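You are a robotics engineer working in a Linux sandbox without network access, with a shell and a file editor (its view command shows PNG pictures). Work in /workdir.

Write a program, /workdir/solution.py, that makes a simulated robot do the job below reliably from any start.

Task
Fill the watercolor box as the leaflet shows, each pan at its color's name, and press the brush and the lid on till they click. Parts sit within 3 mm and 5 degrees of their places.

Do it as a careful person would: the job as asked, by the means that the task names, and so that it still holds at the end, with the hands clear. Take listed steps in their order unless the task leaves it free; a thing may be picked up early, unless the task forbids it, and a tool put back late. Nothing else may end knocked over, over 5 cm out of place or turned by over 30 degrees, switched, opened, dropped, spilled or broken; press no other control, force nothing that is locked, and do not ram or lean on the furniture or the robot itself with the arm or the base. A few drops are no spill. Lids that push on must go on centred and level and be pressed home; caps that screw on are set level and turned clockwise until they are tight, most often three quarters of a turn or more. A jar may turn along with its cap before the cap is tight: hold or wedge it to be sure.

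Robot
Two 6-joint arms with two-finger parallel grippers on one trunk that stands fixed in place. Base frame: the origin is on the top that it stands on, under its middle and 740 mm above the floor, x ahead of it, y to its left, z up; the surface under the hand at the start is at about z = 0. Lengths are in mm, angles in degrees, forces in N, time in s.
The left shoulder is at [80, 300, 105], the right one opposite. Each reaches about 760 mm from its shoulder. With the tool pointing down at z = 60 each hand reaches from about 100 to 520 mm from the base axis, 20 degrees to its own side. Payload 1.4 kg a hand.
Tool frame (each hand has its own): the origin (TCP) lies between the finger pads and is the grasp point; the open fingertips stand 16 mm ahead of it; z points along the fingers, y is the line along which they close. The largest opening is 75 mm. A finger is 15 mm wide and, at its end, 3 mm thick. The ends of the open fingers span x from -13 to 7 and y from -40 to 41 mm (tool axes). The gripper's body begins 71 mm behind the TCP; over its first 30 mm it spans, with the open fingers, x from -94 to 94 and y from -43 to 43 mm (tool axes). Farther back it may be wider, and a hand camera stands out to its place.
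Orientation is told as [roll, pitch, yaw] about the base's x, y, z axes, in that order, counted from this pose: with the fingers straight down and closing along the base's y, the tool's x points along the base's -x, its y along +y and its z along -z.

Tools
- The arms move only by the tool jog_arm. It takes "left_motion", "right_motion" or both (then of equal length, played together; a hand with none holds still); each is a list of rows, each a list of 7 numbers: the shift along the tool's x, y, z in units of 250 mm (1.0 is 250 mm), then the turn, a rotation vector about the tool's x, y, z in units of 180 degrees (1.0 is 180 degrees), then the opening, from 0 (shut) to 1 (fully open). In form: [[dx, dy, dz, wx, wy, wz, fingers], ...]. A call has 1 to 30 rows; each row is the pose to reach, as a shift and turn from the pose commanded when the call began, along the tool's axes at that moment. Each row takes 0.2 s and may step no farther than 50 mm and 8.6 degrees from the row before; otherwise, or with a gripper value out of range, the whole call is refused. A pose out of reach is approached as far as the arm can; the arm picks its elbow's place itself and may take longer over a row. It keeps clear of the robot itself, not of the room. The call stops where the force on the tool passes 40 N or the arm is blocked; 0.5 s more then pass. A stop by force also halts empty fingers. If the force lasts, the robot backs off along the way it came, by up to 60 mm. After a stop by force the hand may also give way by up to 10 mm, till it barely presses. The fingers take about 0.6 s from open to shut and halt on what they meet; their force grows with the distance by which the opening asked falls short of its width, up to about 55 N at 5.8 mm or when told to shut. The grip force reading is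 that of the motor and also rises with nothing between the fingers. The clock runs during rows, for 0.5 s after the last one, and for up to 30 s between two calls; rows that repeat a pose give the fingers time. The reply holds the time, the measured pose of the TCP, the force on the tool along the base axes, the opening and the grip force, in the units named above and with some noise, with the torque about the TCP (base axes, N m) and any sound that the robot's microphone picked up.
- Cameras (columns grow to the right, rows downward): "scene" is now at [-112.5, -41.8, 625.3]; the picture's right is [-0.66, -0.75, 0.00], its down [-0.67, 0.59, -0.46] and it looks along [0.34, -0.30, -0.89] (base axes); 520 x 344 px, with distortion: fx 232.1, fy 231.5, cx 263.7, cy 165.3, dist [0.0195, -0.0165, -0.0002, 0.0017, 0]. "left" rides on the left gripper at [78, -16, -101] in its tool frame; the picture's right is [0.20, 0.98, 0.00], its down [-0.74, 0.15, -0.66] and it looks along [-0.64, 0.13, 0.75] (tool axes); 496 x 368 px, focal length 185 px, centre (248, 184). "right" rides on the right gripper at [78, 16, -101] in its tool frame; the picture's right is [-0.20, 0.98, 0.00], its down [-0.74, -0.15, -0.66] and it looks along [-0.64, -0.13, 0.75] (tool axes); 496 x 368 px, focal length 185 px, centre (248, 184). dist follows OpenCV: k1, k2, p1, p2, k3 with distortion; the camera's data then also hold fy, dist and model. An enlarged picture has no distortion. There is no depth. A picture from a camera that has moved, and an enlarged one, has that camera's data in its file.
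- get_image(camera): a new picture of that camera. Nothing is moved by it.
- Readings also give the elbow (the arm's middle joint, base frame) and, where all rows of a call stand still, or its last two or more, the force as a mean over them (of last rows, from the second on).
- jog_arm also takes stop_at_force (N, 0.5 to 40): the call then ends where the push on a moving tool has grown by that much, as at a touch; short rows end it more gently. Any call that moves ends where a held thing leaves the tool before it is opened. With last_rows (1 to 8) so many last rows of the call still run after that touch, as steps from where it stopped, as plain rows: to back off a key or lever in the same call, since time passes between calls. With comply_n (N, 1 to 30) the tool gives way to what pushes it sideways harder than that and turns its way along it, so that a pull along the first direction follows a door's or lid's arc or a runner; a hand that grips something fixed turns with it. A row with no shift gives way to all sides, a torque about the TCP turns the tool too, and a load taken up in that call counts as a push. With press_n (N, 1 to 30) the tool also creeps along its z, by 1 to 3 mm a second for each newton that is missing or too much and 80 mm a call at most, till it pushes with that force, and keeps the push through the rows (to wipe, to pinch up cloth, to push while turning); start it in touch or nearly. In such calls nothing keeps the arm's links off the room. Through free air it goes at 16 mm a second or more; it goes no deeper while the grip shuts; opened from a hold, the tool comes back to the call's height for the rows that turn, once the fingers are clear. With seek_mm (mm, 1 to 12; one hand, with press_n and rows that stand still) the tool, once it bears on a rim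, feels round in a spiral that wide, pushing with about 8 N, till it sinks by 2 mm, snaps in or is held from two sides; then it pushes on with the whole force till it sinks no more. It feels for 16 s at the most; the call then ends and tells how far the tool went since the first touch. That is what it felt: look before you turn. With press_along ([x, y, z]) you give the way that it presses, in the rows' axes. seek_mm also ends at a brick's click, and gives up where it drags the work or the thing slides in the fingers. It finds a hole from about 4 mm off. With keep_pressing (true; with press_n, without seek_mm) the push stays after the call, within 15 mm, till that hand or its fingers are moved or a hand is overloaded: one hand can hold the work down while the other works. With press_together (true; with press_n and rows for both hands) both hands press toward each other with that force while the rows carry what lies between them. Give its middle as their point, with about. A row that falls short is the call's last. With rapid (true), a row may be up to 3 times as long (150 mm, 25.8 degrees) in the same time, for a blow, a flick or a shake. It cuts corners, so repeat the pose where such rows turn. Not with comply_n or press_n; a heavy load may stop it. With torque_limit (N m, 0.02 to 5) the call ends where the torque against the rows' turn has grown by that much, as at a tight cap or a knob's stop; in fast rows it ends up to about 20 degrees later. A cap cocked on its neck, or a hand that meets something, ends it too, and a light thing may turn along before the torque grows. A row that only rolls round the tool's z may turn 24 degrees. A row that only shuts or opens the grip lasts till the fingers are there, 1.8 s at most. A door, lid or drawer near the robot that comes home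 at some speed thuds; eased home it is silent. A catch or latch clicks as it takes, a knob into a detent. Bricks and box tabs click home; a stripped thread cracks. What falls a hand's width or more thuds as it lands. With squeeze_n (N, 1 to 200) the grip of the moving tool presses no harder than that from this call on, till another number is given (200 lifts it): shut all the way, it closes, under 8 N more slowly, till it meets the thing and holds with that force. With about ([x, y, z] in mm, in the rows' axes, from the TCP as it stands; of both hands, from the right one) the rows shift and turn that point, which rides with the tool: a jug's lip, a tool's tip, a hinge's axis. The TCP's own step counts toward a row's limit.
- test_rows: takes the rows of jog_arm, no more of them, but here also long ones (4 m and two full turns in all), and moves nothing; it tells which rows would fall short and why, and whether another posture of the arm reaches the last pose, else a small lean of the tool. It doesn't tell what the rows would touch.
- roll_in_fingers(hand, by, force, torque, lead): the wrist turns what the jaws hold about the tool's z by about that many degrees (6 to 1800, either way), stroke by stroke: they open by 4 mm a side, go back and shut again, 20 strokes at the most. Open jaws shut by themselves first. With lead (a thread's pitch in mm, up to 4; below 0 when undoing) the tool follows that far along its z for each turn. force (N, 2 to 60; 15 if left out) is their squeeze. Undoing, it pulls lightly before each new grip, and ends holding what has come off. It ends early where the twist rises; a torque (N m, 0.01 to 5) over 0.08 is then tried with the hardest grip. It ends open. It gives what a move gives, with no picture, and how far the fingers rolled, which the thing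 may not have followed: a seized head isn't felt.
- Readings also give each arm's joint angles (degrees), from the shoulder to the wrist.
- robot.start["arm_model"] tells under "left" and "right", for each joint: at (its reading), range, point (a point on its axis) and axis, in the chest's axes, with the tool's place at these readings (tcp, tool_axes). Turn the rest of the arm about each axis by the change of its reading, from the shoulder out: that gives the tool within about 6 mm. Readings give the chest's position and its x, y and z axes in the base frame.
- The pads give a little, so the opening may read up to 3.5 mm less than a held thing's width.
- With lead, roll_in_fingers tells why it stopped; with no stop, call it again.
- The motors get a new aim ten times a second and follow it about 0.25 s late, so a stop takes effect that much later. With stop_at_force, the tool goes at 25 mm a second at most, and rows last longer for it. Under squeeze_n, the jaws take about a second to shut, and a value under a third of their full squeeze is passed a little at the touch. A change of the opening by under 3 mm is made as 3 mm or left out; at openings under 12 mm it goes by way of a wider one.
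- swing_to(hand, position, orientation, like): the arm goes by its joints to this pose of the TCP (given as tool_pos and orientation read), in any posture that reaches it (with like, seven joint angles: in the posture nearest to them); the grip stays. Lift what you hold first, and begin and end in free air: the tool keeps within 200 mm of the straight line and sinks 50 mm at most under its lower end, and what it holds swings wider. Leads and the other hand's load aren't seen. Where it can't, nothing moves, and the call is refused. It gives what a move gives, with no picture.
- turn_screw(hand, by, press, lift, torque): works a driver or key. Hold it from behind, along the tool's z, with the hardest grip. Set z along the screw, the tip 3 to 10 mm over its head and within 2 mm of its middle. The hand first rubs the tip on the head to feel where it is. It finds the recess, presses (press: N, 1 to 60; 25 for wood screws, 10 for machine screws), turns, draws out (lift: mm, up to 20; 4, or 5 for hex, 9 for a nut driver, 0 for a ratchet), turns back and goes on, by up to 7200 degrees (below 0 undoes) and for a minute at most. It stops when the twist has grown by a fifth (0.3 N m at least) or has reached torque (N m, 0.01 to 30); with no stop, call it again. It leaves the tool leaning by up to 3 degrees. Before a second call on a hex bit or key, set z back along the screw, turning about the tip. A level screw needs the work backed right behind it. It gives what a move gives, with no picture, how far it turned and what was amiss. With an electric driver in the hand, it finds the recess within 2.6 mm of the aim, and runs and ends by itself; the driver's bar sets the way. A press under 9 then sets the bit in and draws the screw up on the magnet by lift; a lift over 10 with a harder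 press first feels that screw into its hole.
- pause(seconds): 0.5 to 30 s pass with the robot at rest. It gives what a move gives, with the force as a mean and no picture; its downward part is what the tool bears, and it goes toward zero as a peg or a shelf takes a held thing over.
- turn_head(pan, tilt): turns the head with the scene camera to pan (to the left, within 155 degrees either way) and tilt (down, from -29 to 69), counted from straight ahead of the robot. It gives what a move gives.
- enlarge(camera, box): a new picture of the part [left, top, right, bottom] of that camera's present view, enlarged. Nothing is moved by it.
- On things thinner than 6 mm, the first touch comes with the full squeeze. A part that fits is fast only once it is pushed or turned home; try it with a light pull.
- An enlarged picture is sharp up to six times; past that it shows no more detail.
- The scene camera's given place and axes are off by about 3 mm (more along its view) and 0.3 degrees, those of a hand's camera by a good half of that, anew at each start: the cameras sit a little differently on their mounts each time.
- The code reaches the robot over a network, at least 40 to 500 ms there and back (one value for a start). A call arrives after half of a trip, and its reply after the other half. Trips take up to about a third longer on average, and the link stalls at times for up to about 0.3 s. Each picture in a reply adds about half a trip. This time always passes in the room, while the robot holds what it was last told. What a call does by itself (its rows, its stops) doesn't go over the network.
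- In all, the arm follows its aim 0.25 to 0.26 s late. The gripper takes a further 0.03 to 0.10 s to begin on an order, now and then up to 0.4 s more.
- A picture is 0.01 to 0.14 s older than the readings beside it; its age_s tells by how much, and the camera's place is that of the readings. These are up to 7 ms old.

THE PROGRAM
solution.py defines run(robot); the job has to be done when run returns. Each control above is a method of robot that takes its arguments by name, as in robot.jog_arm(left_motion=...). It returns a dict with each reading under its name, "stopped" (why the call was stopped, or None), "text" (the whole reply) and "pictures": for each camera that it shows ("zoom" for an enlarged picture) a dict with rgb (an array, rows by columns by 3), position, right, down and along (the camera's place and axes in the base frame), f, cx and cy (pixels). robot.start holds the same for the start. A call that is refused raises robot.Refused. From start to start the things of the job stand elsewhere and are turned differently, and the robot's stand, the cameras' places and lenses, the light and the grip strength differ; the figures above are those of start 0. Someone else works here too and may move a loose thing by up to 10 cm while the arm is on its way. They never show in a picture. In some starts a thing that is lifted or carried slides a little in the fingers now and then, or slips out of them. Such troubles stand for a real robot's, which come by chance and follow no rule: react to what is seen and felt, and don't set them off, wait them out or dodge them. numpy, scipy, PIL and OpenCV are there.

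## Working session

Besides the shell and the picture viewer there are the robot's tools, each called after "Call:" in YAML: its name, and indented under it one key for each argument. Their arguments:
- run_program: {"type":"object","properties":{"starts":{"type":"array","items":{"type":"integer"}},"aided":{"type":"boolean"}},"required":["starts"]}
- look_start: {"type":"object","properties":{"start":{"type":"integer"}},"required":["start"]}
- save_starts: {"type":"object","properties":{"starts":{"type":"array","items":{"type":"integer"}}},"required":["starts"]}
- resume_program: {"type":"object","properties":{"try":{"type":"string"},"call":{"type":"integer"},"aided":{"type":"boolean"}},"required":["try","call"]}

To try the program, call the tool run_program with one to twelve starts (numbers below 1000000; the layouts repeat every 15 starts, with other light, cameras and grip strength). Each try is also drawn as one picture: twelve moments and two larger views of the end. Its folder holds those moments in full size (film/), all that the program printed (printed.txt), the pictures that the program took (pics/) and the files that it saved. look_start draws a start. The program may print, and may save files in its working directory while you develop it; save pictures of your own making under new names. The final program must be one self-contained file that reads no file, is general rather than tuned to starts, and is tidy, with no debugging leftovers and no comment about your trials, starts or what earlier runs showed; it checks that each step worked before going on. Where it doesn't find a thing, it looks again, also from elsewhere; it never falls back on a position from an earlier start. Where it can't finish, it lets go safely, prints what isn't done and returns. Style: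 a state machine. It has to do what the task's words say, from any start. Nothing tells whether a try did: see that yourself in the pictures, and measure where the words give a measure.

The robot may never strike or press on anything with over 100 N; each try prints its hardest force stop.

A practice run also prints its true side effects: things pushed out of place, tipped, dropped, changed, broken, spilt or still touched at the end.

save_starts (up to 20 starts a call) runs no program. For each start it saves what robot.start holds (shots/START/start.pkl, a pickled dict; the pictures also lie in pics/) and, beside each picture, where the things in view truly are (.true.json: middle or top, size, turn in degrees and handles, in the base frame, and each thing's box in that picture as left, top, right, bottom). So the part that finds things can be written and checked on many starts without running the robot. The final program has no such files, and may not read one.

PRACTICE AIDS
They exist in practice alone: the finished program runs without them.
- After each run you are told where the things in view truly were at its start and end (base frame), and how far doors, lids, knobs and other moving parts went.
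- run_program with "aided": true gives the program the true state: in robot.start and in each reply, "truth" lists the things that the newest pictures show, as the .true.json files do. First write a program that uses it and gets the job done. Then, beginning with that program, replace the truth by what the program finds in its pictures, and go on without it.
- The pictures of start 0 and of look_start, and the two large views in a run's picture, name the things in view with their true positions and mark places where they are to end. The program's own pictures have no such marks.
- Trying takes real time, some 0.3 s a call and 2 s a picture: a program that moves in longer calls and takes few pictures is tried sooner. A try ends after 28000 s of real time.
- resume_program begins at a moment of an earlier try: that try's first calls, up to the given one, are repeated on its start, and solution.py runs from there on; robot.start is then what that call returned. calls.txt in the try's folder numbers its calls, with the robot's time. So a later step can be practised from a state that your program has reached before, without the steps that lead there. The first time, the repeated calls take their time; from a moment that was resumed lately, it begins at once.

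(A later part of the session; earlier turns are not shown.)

```bash
cd /workdir; cat src/p5_arm.py src/p6_planner.py
```

```text
# ---------------------------------------------------------------------------------------------
# The arms
# ---------------------------------------------------------------------------------------------

class Trouble(Exception):
    """A step did not work."""


# The doubt in an arm's errors: its base's shift and tilt, its joints' offsets, and how far they
# give for each N m of weight.
ERROR_SPREADS = np.array([8, 8, 6, 1, 1.3] + [1.5, 1.5, 1.5, 2.5, 2, 3] + [0.1, 0.2, 0.6, 1.2])
STIFFNESS = np.array([280.0, 280.0, 155.0, 14.0, 14.0, 11.0])  # of the joints, in N m a radian
ROW_UNITS = np.array([250.0] * 3 + [180.0] * 3)
LINK_MASSES = ((1.2, (0, 0, 132)), (1.0, (-55, 0, 125)), (0.45, (0, 0, 55)), (0.4, (0, 0, 10)),
               (0.6, (8, 0, 80)))


def weight_torques(hand, joints):
    """The torques that the arm's own weight puts on the second to the fifth joint."""
    frames = joint_frames(hand, joints)
    torques, mass, moment = [], 0.0, 0.0
    for i in range(5, 0, -1):
        link_mass, middle = LINK_MASSES[i - 1]
        mass += link_mass
        moment = moment + link_mass * (frames[i] @ (*middle, 1))
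        lever, axis = moment - mass * frames[i][..., 3], frames[i][..., JOINT_AXES[i]]
        torques.append((lever[..., 0] * axis[..., 1] - lever[..., 1] * axis[..., 0]) * 0.00981)
    return np.stack(torques[:0:-1], -1)


class Arm:
    """An arm with a model of how far its readings are off. Poses are true, postures are read."""

    def __init__(self, robot, hand):
        self.robot, self.hand = robot, hand
        self.errors, self.knowledge = np.zeros(len(ERROR_SPREADS)), np.diag(ERROR_SPREADS ** -2)
        self.looks = self.lessons = 0  # looks learned from, and visits to the tray for them
        self.load = None  # the part that the fingers hold
        self.held = None  # its pose in the tool's frame
        self.clicked = False  # whether a click was heard during the last move
        self.opening = OPENING  # as last asked for
        self.note(robot.start)
        self.told_mount = inverse(self.read_pose) @ View.of(robot.start["pictures"][hand]).camera
        self.mount = self.told_mount

    def find_fingertips(self):
        """Correct the camera's mount by where the fingertips show, unless that is done."""
        if self.mount is self.told_mount:
            view = self.look(carry(self.pose, [(0, 0, 8)]), 2.5)
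            view.camera = self.mount
            fit = fit_outline(view, finger_outline(self.width), np.eye(4), [2] * 3 + [0.01] * 3, 4)
            if fit.share > 0.75:
                self.mount = inverse(fit.pose) @ self.mount

    def note(self, reply):
        turned = Rotation.from_euler("xyz", reply[self.hand + "_orientation"], degrees=True)
        self.read_pose = nudge([*reply[self.hand + "_tool_pos"], *turned.as_rotvec(True)]) @ DOWN
        self.joints = joints_for(self.hand, self.read_pose)
        self.width = float(reply[self.hand + "_width"])
        self.force = np.array(reply[self.hand + "_ft_force"], float)

    def slips(self, joints, errors):
        """The true place of the base, and by how much the joints differ from their readings."""
        base = arm_base(self.hand)
        offsets = errors[5:11] + np.zeros(np.shape(joints))
        offsets[..., 1:5] += errors[11:] * weight_torques(self.hand, joints)
        return base @ nudge([*errors[:5], 0]) @ inverse(base), offsets

    def frames(self, joints, errors=None):
        base, offsets = self.slips(joints, self.errors if errors is None else errors)
        return [base @ frame for frame in joint_frames(self.hand, joints + offsets)]

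    @property
    def pose(self):
        return self.frames(self.joints)[-1]

    @property
    def load_pose(self):
        return self.pose @ self.held

    def balls(self, joints=None):
        frames = self.frames(self.joints if joints is None else joints)
        return body_balls(frames, hand_balls(self.hand, round(self.width)))

    def posture_for(self, pose):
        base, _ = self.slips(self.joints, self.errors)
        true = joints_for(self.hand, inverse(base) @ pose)
        return true - self.slips(true - self.errors[5:11], self.errors)[1]

    def learn(self, seen, expected, spread):
        """Improve the model from a thing that seems to be at seen and is known to be at expected.

        Returns where the thing seems to be by the new model.
        """
        held = inverse(self.pose) @ seen
        root = np.linalg.cholesky(self.knowledge).T

        def misfit(errors):
            off = motion_of(inverse(expected) @ self.frames(self.joints, errors)[-1] @ held)
            return np.r_[off / spread, root @ (errors - self.errors)]

        found = least_squares(misfit, self.errors, method="lm")
        self.errors, self.knowledge = found.x, found.jac.T @ found.jac
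        self.looks += 1
        return self.pose @ held

    def look(self, points=None, zoom=1.0):
        """A picture of the hand camera; with a zoom, of the part around these points."""
        if zoom == 1:
            picture = self.robot.get_image(camera=self.hand)["pictures"][self.hand]
        else:
            whole = View.of(self.robot.start["pictures"][self.hand])
            whole.camera, half = self.pose @ self.mount, whole.size / zoom / 2
            middle = np.clip(whole.show(points).mean(0), half, whole.size - half)
            box = [int(round(edge)) for edge in (*(middle - half), *(middle + half))]
            picture = self.robot.enlarge(camera=self.hand, box=box)["pictures"]["zoom"]
        view = View.of(picture)
        self.read_pose = view.camera @ inverse(self.told_mount)
        self.joints = joints_for(self.hand, self.read_pose)
        view.camera = self.pose @ self.mount
        return view

    def play(self, poses, opening=None, **options):
        """Send one row for each of these read poses. Returns the last reply."""
        self.opening = self.opening if opening is None else float(np.clip(opening, 0, OPENING))
        return play({self: poses}, **options)

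    def follow(self, postures, opening=None):
        reply = self.play(tool_pose(self.hand, postures), opening)
        if reply["stopped"]:
            raise Trouble(f"the {self.hand} arm was stopped: {reply['stopped']}")

    def postures_for(self, poses):
        postures = self.posture_for(np.array(poses))
        if joint_room(postures).min() < -1:
            raise Trouble(f"the {self.hand} arm does not reach there")
        return postures

    def trace(self, poses, opening=None):
        """Go through these poses, one for each row."""
        return self.play(tool_pose(self.hand, self.postures_for(poses)), opening)

    def slide(self, *poses, step=12.0, opening=None):
        """Go through poses nearby, on straight lines."""
        rows = []
        for start, end in zip((self.pose, *poses), poses):
            rows += between(start, end, step)
        return self.trace(rows, opening)

    def bearing(self, poses, forces):
        """The poses to ask for, so that the fingertips push with these forces at those given.

        The joints are soft: each has to be sent as much farther as it gives under the force.
        """
        postures = self.postures_for(poses)
        frames = joint_frames(self.hand, postures)
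        tips = carry(frames[-1], [(0, 0, FINGER_REACH - 3)])[:, 0]
        torques = [(frame[:, :3, axis] * np.cross(tips - frame[:, :3, 3], forces)).sum(1) / 1000
                   for frame, axis in zip(frames, JOINT_AXES)]
        return tool_pose(self.hand, postures + np.degrees(np.transpose(torques) / STIFFNESS))

    def set_fingers(self, opening, **options):
        return self.play([self.read_pose], opening, **options)


def play(ways, **options):
    """Send one row for each read pose; ways holds the poses for each arm that is to move."""
    starts, lead = {arm: arm.read_pose for arm in ways}, next(iter(ways))
    lead.clicked = False
    for first in range(0, len(ways[lead]), 20):
        motions = {}
        for arm, poses in ways.items():
            poses = poses[first:first + 20]
            motions[arm.hand + "_motion"] = [
                [*(motion_of(inverse(starts[arm]) @ pose) / ROW_UNITS).tolist(),
                 arm.opening / OPENING] for pose in poses]
            starts[arm] = poses[-1]
        reply = lead.robot.jog_arm(**motions, **options)
        for arm in ways:
            arm.note(reply)
        lead.clicked |= any(line.startswith("heard") and ("snap" in line or "click" in line)
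                            for line in reply["text"].splitlines())
        if reply["stopped"]:
            break
    return reply


def between(start, end, step):
    """Poses on the straight way from start to end, without the first."""
    motion = motion_of(inverse(start) @ end)
    count = int(max(np.linalg.norm(motion[:3]) / step, np.linalg.norm(motion[3:]) / 4)) + 1
    return [start @ nudge(motion * (i + 1) / count) for i in range(count)]


def spaced(hand, postures):
    """Postures on the way through the given ones, near enough to each other to be rows."""
    steps = []
    for start, end in zip(postures, postures[1:]):
        fine = tool_pose(hand, np.linspace(start, end, 21))
        moves = [motion_of(inverse(a) @ b) for a, b in zip(fine, fine[1:])]
        fastest = np.linalg.norm(np.reshape(moves, (20, 2, 3)), axis=-1).max(0) * 20
        count = int(max(fastest[0] / 35, fastest[1] / 7.5, abs(end - start).max() / 7.5)) + 1
        steps.append(np.linspace(start, end, count + 1)[1:])
    return np.vstack(steps)

# ---------------------------------------------------------------------------------------------
# Room to move
# ---------------------------------------------------------------------------------------------

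TUCKED = np.array([0.0, -25.0, 110.0, 84.0, 0.0, 0.0])  # the hand high and near the arm's base
PARKED = np.array([0.0, -40.0, 90.0, 84.0, 0.0, 0.0])  # folded up over the base
JOINT_WEIGHTS = np.array([1.0, 1.0, 0.9, 0.55, 0.4, 0.25])  # how far each joint moves the hand


@dataclass
class Room:
    """What one arm has to keep clear of, besides the table and itself."""
    arm: Arm
    blocks: list
    balls: tuple

    def gaps_at(self, postures, tool_balls):
        """The room that each posture leaves to things, and to the robot's own body.

        Both are below zero where it is out of reach. Bulky parts count as larger than they are.
        """
        postures = np.asarray(postures)
        left = np.full((2,) + postures.shape[:-1], -100.0)
        reached = joint_room(postures) > -4
        if reached.any():
            frames = self.arm.frames(postures[reached])
            middles, radii = body_balls(frames, tool_balls)
            hand = slice(-len(tool_balls), None)
            own = np.linalg.norm(middles[:, hand, None] - middles[:, None, :8], axis=-1)
            own = (own - radii[:8]).min(2) - radii[hand] + 7
            feet = gaps(middles[:, 8:], radii[8:], ROBOT_FEET)
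            wrist = np.hypot(*(frames[4] - frames[0])[:, :2, 3].T) - 30
            middles, radii = middles[:, 2:], radii[2:]
            bulky = radii > 9
            things = np.minimum(gaps(middles, radii, self.blocks), middles[..., 2] - radii)
            others = cdist(middles[:, bulky].reshape(-1, 3), self.balls[0]) - self.balls[1]
            others = others.min(1).reshape(len(middles), -1) - radii[bulky] - 10
            left[0, reached] = np.min([(things - 6 * bulky).min(1), others.min(1), wrist], 0)
            left[1, reached] = np.minimum(own.min(1), feet.min(1)) + 5
        return left

    def left_at(self, postures, tool_balls):
        return self.gaps_at(postures, tool_balls).min(0)

    def cost_of(self, tools, tool_balls, margin):
        """The cost of taking the tool through poses, which lie along the array's first axis."""
        postures = self.arm.posture_for(tools)
        postures[:, joint_room(postures).min(0) <= 2.5] = np.nan
        things, body = self.gaps_at(postures, tool_balls).min(1)
        cost = (strain(postures).max(0) + np.maximum(4 + margin - things, 0) / 2
                + np.maximum(16 - body, 0) / 3)
        return np.where((things > margin) & (body > 0), cost, np.inf)

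    def stopovers(self, start, goal):
        """Postures that a way from start to goal may lead through."""
        arm, chance = self.arm, np.random.default_rng(0)
        postures = []
        for end in (start, goal):
            pose, tucked = arm.frames(end)[-1], np.r_[end[0], TUCKED[1:5], end[5]]
            postures += [arm.posture_for(shift(z=height) @ pose) for height in (25, 50, 90)]
            postures += [arm.posture_for(pose @ shift(z=-40))]
            postures += [end + (tucked - end) * share for share in (0.3, 0.6, 1)]
            for size in np.linspace(3, 25, 40):
                postures.append(end + (tucked - end) * chance.uniform(0, size / 30)
                                + chance.normal(size=6) * size * JOINT_WEIGHTS ** -0.5)
        for share, tuck in chance.uniform(size=(40, 2)):
            middle = start + (goal - start) * share
            middle[1:5] += (TUCKED[1:5] - middle[1:5]) * tuck
            postures.append(middle + chance.normal(size=6) * 5)
        return [posture for posture in postures if joint_room(posture) > 2]

    def route(self, goal, tool_balls, margin):
        """The postures of a short free way from where the arm is to the goal, or None.

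        Toward its ends the way may get as tight as these are.
        """
        ends = np.array([self.arm.joints, goal])
        at_ends = self.left_at(ends, tool_balls)
        if at_ends[1] < 0:
            return None

        def free(postures):
            away = cdist(postures * JOINT_WEIGHTS, ends * JOINT_WEIGHTS)
            needed = np.minimum((at_ends - 1.5 + away * margin / 25).min(1), margin)
            return self.left_at(postures, tool_balls) > needed

        nodes = np.array(self.stopovers(*ends))
        nodes = np.vstack([ends, nodes[free(nodes)]])
        lengths = cdist(nodes * JOINT_WEIGHTS, nodes * JOINT_WEIGHTS) + 5
        checked = np.zeros(lengths.shape, bool)
        for _ in range(600):
            before, way = dijkstra(lengths, indices=1, return_predecessors=True)[1], [0]
            while way[-1] > -1:
                way.append(before[way[-1]])
            legs = list(zip(way, way[1:-1]))
            if not legs:
                break
            for a, b in legs:
                if not checked[a, b]:
                    checked[a, b] = checked[b, a] = True
                    if not free(np.linspace(nodes[a], nodes[b], int(lengths[a, b] / 1.3))).all():
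                        lengths[a, b] = lengths[b, a] = 0
                        break
            else:
                return spaced(self.arm.hand, nodes[way[:-1]])
        return None


def approach(tool, kind):
    """The poses on the way to a tool pose: clear of the neighbours, and straight over it."""
    over = shift(z=38 if kind in ("lid", "tray") else 18) @ tool
    return over @ shift(z=-22), over


def load_balls(kind, held):
    """Balls that cover a thing whose pose in the tool's frame is held."""
    pose, half, _ = BLOCKS[kind][0]
    axes = [np.linspace(4 - h, h - 4, 2 + int(h / 12)) for h in half]
    middles = carry(held @ pose, grid(*axes))
    return np.c_[middles, np.full(len(middles), 4.0)]


def strain(postures):
    """A cost for postures near a joint's limit or with the arm stretched."""
    return (np.maximum(12 - joint_room(postures), 0) / 6) ** 2 + abs(postures[..., 4]) / 30


def grip_costs(room, kind, pose, slack, margin, barred=()):
    """For each grip and each twin of a thing at this pose: the cost of getting the hand there."""
    options = grips(kind)
    tools = pose @ twins(kind) @ np.array([grip.tool for grip in options])[:, None]
    costs = np.zeros(tools.shape[:2])
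    for width in {grip.width for grip in options}:
        chosen = [grip.width == width for grip in options]
        costs[chosen] = room.cost_of(np.stack([tools[chosen], *approach(tools[chosen], kind)]),
                                     hand_balls(room.arm.hand, width + slack), margin)
    for hand, tool in barred:
        if hand == room.arm.hand:
            distances = (((tools - tool) * (2, 2, 2, 0.04)) ** 2).sum((-2, -1))
            costs += 10 * np.exp(-distances)
    return costs


def vantages(room, point, distance, rolls=(0, 40, -40, 80, -80)):
    """Postures from which the hand's camera sees a point, the easiest first."""
    arm = room.arm
    outward = np.degrees(np.arctan2(*(point[:2] - arm_base(arm.hand)[:2, 3])[::-1]))
    options = grid(rolls, (0, 15, 30, 45, 60), distance * np.array([1, 1.3, 1.7, 2.2]))
    tools = np.array([flat(*point[:2], outward, point[2]) @ turn(Y, -lean) @ turn(Z, roll) @ DOWN
                      @ shift(-30, 0, -far) for roll, lean, far in options])
    postures = arm.posture_for(tools)
    free = (room.left_at(postures, hand_balls(arm.hand, OPENING)) > 25) & (joint_room(postures) > 3)
    costs = (strain(postures) + abs(options[:, 0] - rolls[0]) / 40 + options[:, 1] / 15
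             + 3 * options[:, 2] / distance)
    return [postures[i] for i in np.argsort(costs) if free[i]]


def corner_first(kind, heading, rise=3.5, back=2.2, dip=2.4, push=4.0):
    """The poses, in its seat's frame, that take a part into its pocket in spite of some mm of error.

    The part dips one corner into the pocket, is pushed against the walls there and comes level.
    """
    half, rounding = BLOCKS[kind][0][1:]
    way = np.array([np.cos(np.radians(heading)), np.sin(np.radians(heading)), 0])
    if rounding:
        corner, slopes = shift(*way * rounding), way * rise / (rounding + 7)
    else:
        way = np.sign(way)
        corner, slopes = shift(*way * half), way * rise / half / 2
    axis, depth = np.degrees(np.cross((0, 0, 1), slopes)), DECK - FLOOR
    # At each stage: the share of the tilt, the shift toward the corner, the height, the rows.
    stages = [(1, -back, depth + 2.5, 1), (1, -back, depth - dip, 2), (1, -back, depth - dip, 1),
              (1, push, depth - dip, 4), (0, push, 0.5, 4), (0, 0, -2, 3)]
    steps = [np.array(stages[0][:3])]
    for *stage, rows in stages[1:]:
        steps += list(np.linspace(steps[-1], stage, rows + 1)[1:])
    return np.array([shift(*(way * along)[:2], height) @ corner @ nudge([0, 0, 0, *axis * tilt])
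                     @ inverse(corner) for tilt, along, height in steps])
```

```bash
cd /workdir; cat src/p7_bench.py
```

```text
# ---------------------------------------------------------------------------------------------
# The bench: what is known of the things on it, and the ways to look at them
# ---------------------------------------------------------------------------------------------

AREA = ((-60, -900), (920, 900))  # the corners of the part of the table that is searched
LEVEL = (3, 3, 0.3, 0.3, 0.3, 3)  # the doubt in the pose of a thing that is taken to stand level
LOOSE = (5, 5, 3, 1, 1, 3)  # the same, as seen from an arm whose errors are not quite known


class Bench:
    def __init__(self, robot):
        self.robot = robot
        self.arms = [Arm(robot, hand) for hand in SIDE]
        self.tray, self.leaflet, self.rest = (Thing(k, k) for k in ("tray", "leaflet", "rest"))
        self.parts = job_parts()
        self.leaflet_merit = -1.0  # how well the leaflet showed when its pose was taken
        self.overviews = []  # the head camera's latest pictures, each with its mask
        self.footholds = [pose[:2, 3] for pose in (np.eye(4), *map(arm_base, SIDE))]

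    def things(self, *skip):
        return [thing for thing in (self.tray, self.leaflet, self.rest, *self.parts)
                if thing.pose is not None and thing not in skip]

    def blocks(self, *skip):
        return [block for thing in self.things(*skip) for block in blocks_of(thing.kind, thing.pose)]

    def other(self, arm):
        return self.arms[1 - self.arms.index(arm)]

    def room(self, arm, *skip):
        middles, radii = self.other(arm).balls()
        return Room(arm, self.blocks(*skip),
                    (np.vstack([middles, POLE_BALLS[:, :3]]), np.r_[radii, POLE_BALLS[:, 3]]))

    # Moving through free air

    def go(self, arm, postures, opening=None, load=None):
        """Take an arm to the first of these postures that it can get to; tells whether it did."""
        balls = hand_balls(arm.hand, round(max(arm.width, opening or 0)))
        if load is not None:
            balls = np.vstack([balls, load_balls(load.kind, arm.held)])
        room = self.room(arm, load)
        for margin, posture in itertools.product((20 if arm.looks > 1 else 30, 10), postures[:6]):
            way = room.route(posture, balls, margin)
            if way is not None:
                arm.follow(way, opening)
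                return True
        return False

    def park(self, arm, swing=0.0):
        posture = np.r_[swing * SIDE[arm.hand], PARKED[1:]]
        return abs(arm.joints - posture).max() < 8 or self.go(arm, [posture])

    # Searching

    def overview(self):
        """A sharp picture of all that the head camera sees, with its mask."""
        size = np.array(self.robot.start["pictures"]["scene"]["rgb"].shape[1::-1])
        corners = grid(*np.outer(size, (0, 0.3, 0.6)))
        view = View.joined([View.of(self.robot.enlarge(
            camera="scene", box=[int(edge) for edge in (*corner, *(corner + 0.4 * size))]
        )["pictures"]["zoom"]) for corner in corners])
        self.overviews = self.overviews[-2:] + [(view, past_robot(view, self.arms))]
        return self.overviews[-1]

    def find_leaflet(self):
        """Find the leaflet in the newest picture of the head camera."""
        fit = find_leaflet(*self.overviews[-1], (self.balls(*self.arms, margin=10), ()))
        if fit.share * fit.sight > self.leaflet_merit:
            self.leaflet.pose, self.leaflet_merit = fit.pose, fit.share * fit.sight

    def without_leaflet(self, view, free):
        corners = np.vstack([carry(LEAFLET_SHEET, grid((-210, 210), (0, LEAFLET_HEIGHT), (0,))),
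                             grid((-210, 210), (190,), (0,))])
        edges = [a + (b - a) * share for a, b in itertools.combinations(corners, 2)
                 for share in np.linspace(0, 1, 12)]
        seen = carry(inverse(view.camera) @ self.leaflet.pose, edges)
        seen, free = seen[seen[:, 2] > 20], free.copy()
        if len(seen) > 2:
            cv2.fillConvexPoly(free, cv2.convexHull(view.pixels(seen).astype(np.int32)), 0)
        return free

    def search(self, view, free, arm=None):
        """Note where this picture shows the tray and the parts that are not in it yet."""
        middle = (300, 0) if arm is None else view.on_level(view.size / 2, 0)[:2]
        area = AREA if arm is None else middle + np.array([[-250], [250]])
        table = ground_colour(view, middle, 240, free)
        maps, free = features(view, table), self.without_leaflet(view, free)
        cover = (self.balls(*self.arms, margin=5), ()) if arm is None else self.cover(arm)
        taken = [part for part in self.parts if part.done]
        for kind, pattern in PATTERNS.items():
            wanted = {thing.name: thing for thing in (self.tray, *self.parts)
                      if thing.kind == kind and thing not in taken}
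            if not wanted or kind == "tray" and arm is not None:
                continue
            reach, twist = 4 if kind == "pan" else 12, 0 if kind in ROUND else 0.7 * pattern.yaws.step
            fits = [settle(view, kind, pose, reach, twist,
                           LEVEL if arm is None else LOOSE, cover, self.outline(kind))
                    for pose in likely_poses(view, maps, free, kind, area)]
            for fit in sorted(fits, key=lambda fit: -fit.share):
                name = paint_of(view, fit.pose, table) if kind == "pan" else kind
                pose = levelled(fit.pose, BRUSH_AXIS * (kind == "brush"))
                solid = [blocks_of(thing.kind, thing.pose)[0] for thing in taken]
                if (fit.share > pattern.share and fit.sight > 0.5
                        and name in wanted and gaps(pose[:3, 3] + (0, 0, 10), 0, solid) > 5
                        and all(apart(pose, miss) > 15 for miss in wanted[name].missed)):
                    taken.append(wanted.pop(name))
                    self.put(taken[-1], pose)

    def put(self, thing, pose):
        """Note a thing's pose; what lies in the tray goes along with it."""
        thing.pose = pose
        self.footholds.append(pose[:2, 3])
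        if thing.kind == "brush" and pose[2, 3] > BRUSH_AXIS - 5:
            self.rest.pose = levelled(pose) @ shift(-3)
        if thing is self.tray:
            for part in self.parts:
                part.pose = pose @ part.seat if part.done else part.pose

    def find(self, *things):
        """Look from more and more places until the poses of these things are known."""
        for picture in self.pictures():
            self.search(*picture)
            if all(thing.pose is not None for thing in things):
                return True
        return False

    def pictures(self):
        """Pictures with their masks: past the arms, to the sides, then with the hands' cameras."""
        for swing in (0, 60):
            for arm in self.arms:
                self.park(arm, swing)
            yield self.overview()
        for arm in self.arms:
            self.park(arm)
        for spot in self.blind_spots() if self.tray.pose is not None else ():
            arm = self.arms[int(spot[1] < 0)]
            if self.take(arm) and self.go(arm, vantages(self.room(arm), spot, 150), OPENING):
                view = arm.look()
                yield view, past_robot(view, self.arms, 5), arm
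        pan, tilt = (float(angle) for angle in self.robot.start["head pan, tilt"])
        for arm in self.arms:
            self.park(arm)
        for aside in (35, -35, 0):
            self.robot.turn_head(pan=pan + aside, tilt=tilt)
            yield self.overview()

    def blind_spots(self):
        """Places near the known things that the head camera could not see, the nearest first."""
        spots = grid(np.arange(40, 720, 20), np.arange(-760, 761, 20), (12,))
        for view, free in self.overviews:
            pixels = view.show(spots)
            spots = spots[sample(self.without_leaflet(view, free), pixels) * view.holds(pixels) == 0]
        spots = spots[cdist(spots[:, :2], self.footholds[:3]).min(1) > 75]
        spots = spots[gaps(spots, 0, blocks_of("leaflet", self.leaflet.pose)) > 15]
        chosen = []
        for _ in range(8):
            if len(spots):
                chosen.append(spots[cdist(spots[:, :2], self.footholds[3:]).min(1).argmin()])
                spots = spots[np.linalg.norm(spots - chosen[-1], axis=1) > 130]
        return chosen

    def bare_spots(self, radius):
        """Places that surely lie on the table, and round which it is bare."""
        spots = grid(np.arange(60, 620, 20), np.arange(-560, 561, 20), (0,))
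        planes = ConvexHull(self.footholds).equations
        spots = spots[(spots[:, :2] @ planes[:, :2].T + planes[:, 2]).max(1) < 0]
        spots = spots[gaps(spots + (0, 0, 2), radius, self.blocks()) > 0]
        view, free = self.overviews[-1]
        bare = features(view, ground_colour(view, (300, 0), 240, free))["bare"] * free
        disc = np.pad(np.vstack([ring(size * radius, 4) for size in (0.4, 1, 1.6, 2)]), ((0, 0), (0, 1)))
        return spots[sample(bare, view.show(spots[:, None] + disc)).mean(1) > 0.9]

    # Looking from close by

    def outline(self, kind):
        return tray_outline(self.parts) if kind == "tray" else OUTLINES[kind]

    def balls(self, *arms, margin=0.0):
        balls = np.vstack([np.c_[arm.balls()] for arm in arms])
        return balls[:, :3], balls[:, 3] + margin

    def cover(self, arm, blocks=()):
        """What may hide edges from an arm's camera: its hand, and these blocks."""
        middles, radii = self.balls(arm, margin=1)
        return (middles[20:], radii[20:]), blocks

    def take(self, arm):
        """Make this the working arm: park the other, and learn its errors from the tray."""
        self.park(self.other(arm))
        for rolls in ((0, 30, -30), (70, 50, 30), (-70, -50, -30))[arm.lessons:]:
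            arm.find_fingertips()
            if self.go(arm, vantages(self.room(arm), self.tray.middle, 110, rolls), OPENING):
                self.see_tray(arm, learn=True)
            arm.lessons += 1
        return True

    def see_tray(self, arm, load=None, learn=False):
        """The tray's pose as this arm's camera sees it, or None."""
        view, tray = arm.look(), self.tray
        blocks = [] if load is None or load.kind == "lid" else blocks_of(load.kind, arm.load_pose)
        for part in self.parts:
            if part.done and part.kind != "lid":
                blocks += ([(part.pose @ shift(z=5.5), np.array([11, 17, 5.5]), 0)]
                           if part.kind == "pan" else blocks_of(part.kind, part.pose))
        cover, outline = self.cover(arm, blocks), self.outline("tray")
        fit = fit_outline(view, outline, tray.pose, (4, 4, 2, 0.7, 0.7, 1), 4, cover)
        if fit.share < 0.7 or arm.looks < 3:
            wide = settle(view, "tray", tray.pose, 40, 8, (20, 20, 10, 3, 3, 5), cover, outline)
            fit = max(wide, fit, key=lambda found: found.share)
        if fit.share < 0.5 or fit.sight < 0.15:
            return None
        if learn and (arm.looks < 3 or apart(fit.pose, tray.pose) < 12):
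            return arm.learn(fit.pose, tray.pose, (1.5, 1.5, 0.6, 0.2, 0.2, 0.4))
        if learn:
            self.put(tray, levelled(fit.pose))
        return fit.pose

    def see(self, arm, thing, reach=12.0):
        """Measure a part that lies under the hand; tells whether it is there."""
        kind, known = thing.kind, thing.pose
        view = arm.look(thing.middle, 2 if kind in ("lid", "brush") or reach > 20 else 3)
        guesses = [known, known @ flat(-38, 0, 180)] if kind == "brush" else [known]
        fit = max((settle(view, kind, guess, reach, 0 if kind in ROUND else 5, LOOSE,
                          self.cover(arm)) for guess in guesses), key=lambda found: found.share)
        if fit.share < 0.6 or fit.sight < 0.3:
            return False
        if kind == "pan" and known[2, 3] < 4 and thing.name != paint_of(
                view, fit.pose, ground_colour(view, thing.middle, 50)):
            return False
        seen = fit.pose
        if kind != "brush" and known[2, 3] < 4:
            doubt = 4 if arm.looks < 3 or apart(seen, known) < 10 else 100
            seen = arm.learn(seen, levelled(known), np.hypot(
                2 * fit.spread, (doubt, doubt, 0.7, 1.5, 1.5, 100 if kind in ROUND else doubt)))
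        height = seen[2, 3] if kind == "pan" else (seen[2, 3] + known[2, 3]) / 2
        self.put(thing, flat(*seen[:2, 3], yaw_of(known if kind in ROUND else seen), height))
        return True

    def see_load(self, arm, part, grip):
        """Measure how a part lies in the fingers; tells whether it was seen there."""
        kind, layer, outline = part.kind, LAYERS[part.kind], OUTLINES[part.kind]
        middle = carry(arm.load_pose @ inverse(part.pose), part.middle)
        view = arm.look(middle, 2 if kind in ("lid", "brush") else 3.5)
        order = [1, 0, 2, 4, 3, 5] if grip.crosswise else list(range(6))
        spread, cover = np.array([3, 0.4, 2.5, 0.6, 4, 0.6])[order], self.cover(arm)
        fit = fit_outline(view, outline, arm.load_pose, spread, 3, cover, layer)
        if fit.share < 0.8:
            slips = grid(np.arange(-14, 14.1, 1.5), (0,), np.arange(-12, 5, 1.5), (0,),
                         np.arange(-24, 25, 4), (0,))[:, order]
            pivot = shift(*carry(grip.tool, (0, 0, 10)))
            poses = arm.pose @ inverse(grip.tool) @ pivot @ np.array(
                [nudge(slip) for slip in slips]) @ inverse(pivot)
            contrasts = outline_contrast(view, outline[::1 + len(outline) // 100], poses, 3, layer)
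            fits = [fit_outline(view, outline, pose, spread, 2, cover, layer)
                    for pose in poses[np.argsort(-contrasts)[:3]]]
            fit = max(fit, *fits, key=lambda found: found.share)
        if fit.share > 0.55:
            arm.held = inverse(arm.pose) @ fit.pose
        return fit.share > 0.55

    def seated_outline(self, part):
        """The edges of a part that still show when it is in the tray."""
        outline = OUTLINES[part.kind]
        if part.kind in POCKETS:
            return outline[outline[:, 2] > (12 if part.kind == "pan" else DECK - FLOOR)]
        return outline
```

```bash
cd /workdir; cat src/p8_job.py; cat dev/log.py dev/mk.py
```

```text
# ---------------------------------------------------------------------------------------------
# Plans
# ---------------------------------------------------------------------------------------------

@dataclass
class Plan:
    """How a part is taken, and where to: to its seat, or to a spot on the table."""
    cost: float
    arm: Arm
    grip: Grip
    twin: np.ndarray  # the turn of the part that the grip refers to
    goal_twin: np.ndarray  # the same at the goal
    spot: np.ndarray = None


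def best_plan(arm, kind, taking, leaving, spot=None):
    """The plan with the least cost, from the costs of all grips at both ends."""
    options, turns = grips(kind), twins(kind)
    costs = taking.min(1) + leaving.min(1) + [grip.cost for grip in options]
    i = costs.argmin()
    return Plan(costs[i], arm, options[i], turns[taking[i].argmin()], turns[leaving[i].argmin()], spot)


def resting_places(bench, part, arms):
    """Poses on the bare table for a part, first those that these arms reach with most ease."""
    spots = bench.bare_spots(np.hypot(*BLOCKS[part.kind][0][1][:2]) + 18)
    effort = sum(abs(np.hypot(*(spots - arm_base(arm.hand)[:3, 3])[:, :2].T) - 300) for arm in arms)
    chosen = []
    for spot in spots[np.argsort(effort)]:
        if len(chosen) < 6 and all(np.linalg.norm(spot - other) > 50 for other in chosen):
            chosen.append(spot)
    return [flat(*spot[:2], yaw, 5.0 * (part.kind == "brush")) for spot in chosen
            for yaw in ((0,) if part.kind in ROUND else (0, 60, 120))]


def plan_for(bench, part, working):
    """A plan that seats the part; else one that sets it down where another grip can; or None."""
    kind, rooms = part.kind, {arm: bench.room(arm, part) for arm in bench.arms}
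    taking = {arm: grip_costs(room, kind, part.pose, 12, 1) + 3 * (arm is not working)
              for arm, room in rooms.items()}
    seating = {arm: grip_costs(room, kind, bench.tray.pose @ part.seat, 4, 0.3)
               for arm, room in rooms.items()}
    plans = [best_plan(arm, kind, taking[arm], seating[arm]) for arm in bench.arms]
    if min(plan.cost for plan in plans) > 14:
        pairs = [(taking[first].min() + seating[second].min() + 3 * (first is not second), first, second)
                 for first, second in itertools.product(bench.arms, repeat=2)]
        least, first, second = min(pairs, key=lambda pair: pair[0])
        for spot in resting_places(bench, part, (first, second)) if least < np.inf else ():
            there = {arm: grip_costs(rooms[arm], kind, spot, 12, 3) for arm in {first, second}}
            plans.append(best_plan(first, kind, taking[first], there[first], spot))
            onward = best_plan(second, kind, there[second], seating[second]).cost
            plans[-1].cost += 4 + onward * (1 if onward < 12 else np.inf)
    plan = min(plans, key=lambda plan: plan.cost)
    return plan if plan.cost < np.inf else None


# ---------------------------------------------------------------------------------------------
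# The job
# ---------------------------------------------------------------------------------------------

class Job:
    """The state machine. Each state is a method that returns the next one."""

    TRIES = 6  # troubles with one part before it is given up

    def __init__(self, robot):
        self.bench = Bench(robot)
        self.part = self.plan = self.arm = None
        self.frame = None  # the tray's pose as the working arm's camera last saw it

    def run(self):
        state = self.survey
        while state is not None:
            try:
                state = state()
            except (Trouble, self.bench.robot.Refused) as trouble:
                print(f"{self.part.name if self.part else 'survey'}: {trouble}")
                state = self.recover

    # States

    def survey(self):
        bench = self.bench
        picture = bench.overview()
        bench.find_leaflet()
        bench.search(*picture)
        for arm in bench.arms:
            arm.find_fingertips()
        bench.find(bench.tray, *bench.parts)
        bench.find_leaflet()
        return self.choose if bench.tray.pose is not None else self.finish

    def choose(self):
        left = [part for part in self.bench.parts if not part.done]
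        self.part = next((part for part in left if part.tries < self.TRIES), None)
        if self.part is None or self.part.kind == "lid" and len(left) > 1:
            return self.finish
        return self.find if self.part.pose is None else self.prepare

    def find(self):
        if not self.bench.find(self.part):
            self.part.missed.clear()
            raise Trouble("it is nowhere to be seen")
        return self.prepare

    def prepare(self):
        self.plan = plan_for(self.bench, self.part, self.arm)
        if self.plan is None:
            raise Trouble("no hand gets at it")
        self.arm, known = self.plan.arm, self.plan.arm.lessons > 0
        self.bench.take(self.arm)
        return self.reach if known else self.prepare

    def reach(self):
        """Bring the open hand over the part and measure where that lies."""
        bench, arm, part, plan = self.bench, self.arm, self.part, self.plan
        planned = part.pose
        hover = approach(planned @ plan.twin @ plan.grip.tool, part.kind)[0]
        if not bench.go(arm, [arm.posture_for(hover)], plan.grip.width + 14):
            raise Trouble("there is no free way to it")
        arm.find_fingertips()
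        if not (bench.see(arm, part) or bench.see(arm, part, 35)):
            part.missed.append(planned)
            part.pose, view = None, arm.look()
            bench.search(view, past_robot(view, bench.arms, 5), arm)
            raise Trouble("it is not where it was")
        off = motion_of(inverse(planned) @ part.pose)
        return self.grasp if np.hypot(*off[:2]) < 7 and abs(off[5]) < 10 else self.prepare

    def grasp(self):
        arm, part, plan = self.arm, self.part, self.plan
        tool = part.pose @ plan.twin @ plan.grip.tool
        arm.slide(approach(tool, part.kind)[1], tool, step=7)
        if np.linalg.norm((arm.pose - tool)[:3, 3]) > 1.5:
            arm.slide(tool)
        if np.linalg.norm((arm.pose - tool)[:3, 3]) > 4:
            raise Trouble("the fingers did not get down beside it")
        arm.set_fingers(0, squeeze_n=55 if part.kind in ("lid", "brush") else 40)
        arm.held = inverse(plan.grip.tool)
        self.check_hold()
        self.bench.see_load(arm, part, plan.grip)
        arm.slide(*approach(arm.pose, part.kind)[::-1])
        self.check_hold()
        return self.carry

    def carry(self):
        bench, arm, part, plan = self.bench, self.arm, self.part, self.plan
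        self.frame = bench.tray.pose
        hover = approach(self.tool_at(np.eye(4)), part.kind)[0]
        if not bench.go(arm, [arm.posture_for(hover)], load=part):
            raise Trouble("there is no free way to carry it")
        self.measure(learn=True)
        arm.slide(approach(self.tool_at(np.eye(4)), part.kind)[1])
        if plan.spot is not None:
            return self.set_down
        return {"brush": self.clip, "lid": self.close}.get(part.kind, self.insert)

    def set_down(self):
        self.arm.slide(self.tool_at(shift(z=-1.5)), step=6)
        self.let_go()
        self.bench.put(self.part, self.plan.spot)
        self.bench.see(self.arm, self.part)
        return self.choose

    def insert(self):
        """Lower a part into its pocket; if it rests on the rim, dip it in by a corner."""
        arm, part = self.arm, self.part
        way = np.array([shift(z=z) for z in np.linspace(DECK - FLOOR + 2.5, -2, 5)])
        for attempt in range(5):
            if attempt:
                arm.slide(shift(z=7) @ arm.pose)
                ways = [corner_first(part.kind, heading) for heading in (45, 135, 225, 315)]
                room, balls = self.bench.room(arm, part), hand_balls(arm.hand, round(arm.width + 1))
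                ways.sort(key=lambda way: -room.left_at(
                    arm.posture_for(self.tool_at(way[::3])), balls).min())
                way = ways[(attempt - 1) % 2]
            self.align(way[0])
            arm.trace(self.tool_at(way))
            if self.measure()[2] < 3.5:
                return self.release
        raise Trouble("it does not go into its pocket")

    def clip(self):
        """Press the brush into its clips."""
        for along, force in ((0, 22), (0, 30), (1, 28), (-1, 28)):
            self.align(shift(along, 0, 11))
            self.press(shift(along, 0, 3), force)
            clicked, height = self.arm.clicked, self.measure()[2]
            if clicked or height < 1.5:
                return self.release
            self.arm.slide(shift(z=7) @ self.arm.pose)
        raise Trouble("it does not click into its clips")

    def close(self):
        """Set the lid on the deck and press it home."""
        arm = self.arm
        for attempt in range(4):
            self.align(shift(z=22))
            self.align(shift(z=9))
            self.press(shift(z=2), 24)
            if not arm.clicked:
                arm.play([arm.read_pose] * 3, press_n=20, seek_mm=4 + attempt,
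                         press_along=(-arm.pose[2, :3]).tolist())
            if arm.clicked:
                return self.release
            arm.slide(shift(z=15) @ arm.pose)
        raise Trouble("it does not click shut")

    def release(self):
        self.let_go()
        self.part.pose = self.bench.tray.pose @ self.part.seat
        return self.check

    def check(self):
        """Look whether the part sits in its place."""
        bench, arm, part = self.bench, self.arm, self.part
        part.done = True
        frame = bench.see_tray(arm)
        part.done = False
        if frame is None:
            raise Trouble("the tray does not show")
        seat = frame @ part.seat
        view = arm.look(carry(frame @ inverse(bench.tray.pose), part.middle),
                        2 if part.kind in ("lid", "brush") else 3)
        fits = [fit_outline(view, bench.seated_outline(part), seat @ shift(z=z), (2, 2, 2, 3, 3, 2), 2.5,
                            bench.cover(arm), LAYERS[part.kind]) for z in (0, 5)]
        fit = max(fits, key=lambda found: found.share)
        off = motion_of(inverse(seat) @ fit.pose)
        if fit.share > 0.5 and abs(off[:3]).max() < 2.7 and abs(off[4 if part.kind == "brush" else 3:5]).max() < 4.5:
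            part.done = True
            return self.choose
        part.pose = levelled(fit.pose, fit.pose[2, 3]) if fit.share > 0.5 else None
        raise Trouble("it does not sit in its place")

    def recover(self):
        """Get the hand free. What it still holds is set down, so that it can be taken anew."""
        bench, arm, part = self.bench, self.arm, self.part
        if part is None:
            return self.finish
        part.tries += 1
        if part.tries > 2 * self.TRIES:
            return self.finish
        if arm is None:
            return self.choose
        if arm.held is not None and self.holding():
            arm.play(between(arm.read_pose, shift(z=20) @ arm.read_pose, 10))
            room, balls = bench.room(arm, part), hand_balls(arm.hand, round(arm.width + 8))
            for spot, twin in itertools.product(resting_places(bench, part, [arm]), twins(part.kind)):
                tool = spot @ twin @ inverse(arm.held)
                postures = arm.posture_for(np.array([tool, *approach(tool, part.kind)]))
                if joint_room(postures).min() > 4 and room.left_at(postures, balls).min() > 0:
                    self.plan.spot, self.plan.goal_twin = spot, twin
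                    return self.carry
            return self.finish
        if arm.held is not None:
            arm.held = part.pose = None
            arm.set_fingers(arm.width + 6)
        if arm.pose[2, 3] < 55:
            arm.play(between(arm.read_pose, shift(z=20) @ arm.read_pose @ shift(z=-20), 10))
        return self.choose

    def finish(self):
        """Let go of anything that is still held, get the hands clear and tell what is not done."""
        try:
            if self.arm is not None and self.arm.held is not None:
                pose = self.arm.read_pose
                self.arm.play(between(pose, shift(z=-self.arm.load_pose[2, 3]) @ pose, 5), stop_at_force=15)
                self.let_go()
            for arm in self.bench.arms:
                self.bench.park(arm)
        except (Trouble, self.bench.robot.Refused) as trouble:
            print(f"the hands could not be parked: {trouble}")
        left = [part.name for part in self.bench.parts if not part.done]
        print("Not done: " + ", ".join(left) if left else "The box is filled and closed.")

    # What the states share

    def holding(self):
        return abs(self.arm.width + 1 - self.plan.grip.width) < 4

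    def check_hold(self):
        if not self.holding():
            raise Trouble("the fingers do not hold it")

    def tool_at(self, offset):
        """The tool's pose that puts the part at this offset from its goal."""
        goal = self.frame @ self.part.seat if self.plan.spot is None else self.plan.spot
        return goal @ offset @ self.plan.goal_twin @ inverse(self.arm.held)

    def measure(self, learn=False):
        """Look at the tray and at the part in the fingers; gives the part's offset from its goal."""
        bench, arm, part = self.bench, self.arm, self.part
        self.check_hold()
        if self.plan.spot is None:
            self.frame = bench.see_tray(arm, part, learn)
            if self.frame is None:
                raise Trouble("the tray does not show")
        if not bench.see_load(arm, part, self.plan.grip) and self.plan.spot is None:
            raise Trouble("it does not show in the fingers")
        return motion_of(self.plan.goal_twin @ inverse(self.tool_at(np.eye(4)) @ arm.held)
                         @ arm.load_pose @ inverse(self.plan.goal_twin))

    def align(self, offset):
        """Bring the part to this offset from its goal, look by look."""
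        for _ in range(4):
            self.arm.slide(self.tool_at(offset))
            off = self.measure() - motion_of(offset)
            if abs(off[:2]).max() < 0.35 and abs(off[2]) < 1 and abs(off[5]) < 0.45:
                break

    def press(self, offset, force):
        """Lower the part to this offset from its goal, push it down with the force and ease off."""
        arm, tool = self.arm, self.tool_at(offset)
        poses = between(arm.pose, tool, 2.5)
        shares = np.r_[np.zeros(len(poses)), np.linspace(0, 1, 7)[1:], 1, 1, 0.6, 0.3, 0]
        arm.bear(poses + [tool] * (len(shares) - len(poses)), np.outer(shares, (0, 0, -force)), (0, 0, 10))

    def let_go(self):
        arm = self.arm
        arm.set_fingers(arm.width + (5 if self.plan.spot is None and self.part.kind != "lid" else 12))
        arm.held = None
        arm.slide(*approach(arm.pose, self.part.kind)[::-1])


def run(robot):
    Job(robot).run()
import pickle,time,traceback,sys
np.set_printoptions(suppress=True,linewidth=200,precision=1)
KEY={'vial':'amber vial','cup':'steel water cup','dish':'square mixing dish','brush':'travel brush','lid':'clear lid','tray':'watercolor tray'}
LOG=open('log.txt','w',buffering=1); DATA=[]; ST={'t':0,'n':0,'truth':{},'view':None}
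def log(*a): print('%4d %5.0f'%(ST['n'],ST['t']),*a,file=LOG)
def pack(v): return (cv2.imencode('.jpg',v.rgb,[1,95])[1],(v.focal,*v.middle),v.camera)
class Spy:
    def __init__(s,robot): s.r=robot; s.start=robot.start; s.Refused=robot.Refused; s.eat(robot.start)
    def eat(s,r):
        for t in r.get('truth') or []: ST['truth'][t['name']]=t
        ST['t']=r.get('t',ST['t'])
        if r.get('stopped'): log('   STOP',r['stopped'][:110])
        for l in r.get('text','').splitlines():
            if l.startswith('heard'): log('  ',l)
    def __getattr__(s,n):
        def f(**k):
            ST['n']+=1; r=getattr(s.r,n)(**k); s.eat(r); return r
        return f
def true(name): return ST['truth'].get(KEY.get(name,name+' paint pan'))
def tp(name):
    t=true(name)
    if t: return flat(t['centre'][0],t['centre'][1],t['yaw'],t['centre'][2] if name=='brush' else t['foot_top_z'][0])
def tstr(name):
    t=true(name); return f"true {t['centre']} yaw {t['yaw']} tilt {t['tilt']} z {t['foot_top_z']}" if t else ''
def trel(p):
    return motion_of(inverse(tp('tray')@p.seat)@tp(p.name))[:3] if true(p.name) and true('tray') else ''
def ps(p): return 'None' if p is None else '(%.0f,%.0f,%.1f|%.0f)'%(*p[:3,3],yaw_of(p))
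def wrapm(cls,name,after=None,before=None):
    old=getattr(cls,name)
    def f(s,*a,**k):
        b=before(s,*a,**k) if before else None; r=old(s,*a,**k)
        if after: after(s,r,b,*a,**k)
        return r
    setattr(cls,name,f)
STATES='survey choose find prepare reach grasp carry set_down insert clip close release check recover finish'.split()
_fit=fit_outline; FITS=[]
def fit_outline(*a,**k):
    f=_fit(*a,**k); FITS.append(f); return f
def best():
    f=max(FITS,key=lambda f:f.share) if FITS else None; n=len(FITS); FITS.clear(); return '%.2f/%.2f/%d'%(f.share,f.sight,n) if f else '-'
def clear(*a,**k): FITS.clear()
for n in [n for n in STATES if hasattr(Job,n)]:
    wrapm(Job,n,before=lambda s,n=n:log(n.upper(),s.part.name if s.part else '',s.arm.hand if s.arm else ''))
def after_look(s,v,b,*a,**k): ST['view']=v; DATA.append((ST['n'],s.hand,pack(v),s.pose,s.width,s.held,{n:tp(n) for n in (ST['job'].part.name if ST['job'].part else 'lid','tray')}))
wrapm(Arm,'look',after_look)
wrapm(Arm,'find_fingertips',lambda s,r,b:FITS and log('  tips',s.hand,best(),motion_of(s.mount@inverse(s.told_mount))[:3]),clear)
wrapm(Bench,'overview',lambda s,r,b:DATA.append((ST['n'],'scene',pack(r[0]),{a.hand:a.joints for a in s.arms},dict(ST['truth']))))
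wrapm(Bench,'find_leaflet',lambda s,r,b:log('  leaflet',ps(s.leaflet.pose)))
wrapm(Bench,'search',lambda s,r,b,*a:log('  search',*[t.name[:4]+(':?' if t.pose is None else ':%.0f'%apart(t.pose,tp(t.name)) if true(t.name) else ps(t.pose))+('' if t.pose is not o else '.') for t,o in zip((s.tray,*s.parts),b) if not t.done]),lambda s,*a:[t.pose for t in (s.tray,*s.parts)])
wrapm(Bench,'see_tray',lambda s,r,b,*a,**k:log('  tray',best(),None if r is None else motion_of(inverse(s.tray.pose)@r)),clear)
wrapm(Bench,'see',lambda s,r,b,arm,t,*a:log('  see',r,best(),ps(b),ps(t.pose),tstr(t.name)),lambda s,arm,t,*a:(clear(),t.pose)[1])
wrapm(Bench,'see_load',lambda s,r,b,arm,p,g:log('  load',r,best(),motion_of(g.tool@arm.held),'w %.1f'%arm.width),clear)
wrapm(Bench,'go',lambda s,r,b,arm,*a,**k:log('  go',arm.hand,r,arm.joints.round()))
wrapm(Job,'measure',lambda s,r,b,**k:log('  offset',r,'F',s.arm.force,trel(s.part)))
_plan=plan_for
def plan_for(bench,part,w):
    p=_plan(bench,part,w)
    if p: log('  plan',p.arm.hand,'cost %.1f'%p.cost,'w',p.grip.width,'lean %.0f'%(180-tilt_of(p.grip.tool)),'tip',carry(p.grip.tool,(0,0,16)),'spot',ps(p.spot))
    return p
_check=Job.check
def check(s):
    p=s.part
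    try: return _check(s)
    finally:
        f=max(FITS,key=lambda f:f.share) if FITS else None
        log('  seated',p.done,best(),f and motion_of(inverse(s.bench.tray.pose@p.seat)@f.pose),trel(p),tstr(p.name))
Job.check=check
_print=print
def print(*a,**k):
    if 'file' not in k: log('!!',*a)
    _print(*a,**k)
def run(robot):
    t0=time.time(); job=ST['job']=Job(Spy(robot))
    try:
        if 'SETUP' in globals(): SETUP(job)
        job.run()
    except Exception: print(traceback.format_exc())
    finally:
        pickle.dump(DATA,open('data.pkl','wb')); _print('real',round(time.time()-t0),'sim',round(ST['t']))
import sys,glob
parts=[open(f).read() for f in sorted(glob.glob('/workdir/src/p*.py'))]+[open('/workdir/dev/'+f).read() for f in sys.argv[1:]]
open('/workdir/solution.py','w').write('\n\n\n'.join(p.strip('\n') for p in parts)+'\n')
compile(open('/workdir/solution.py').read(),'solution.py','exec')
```

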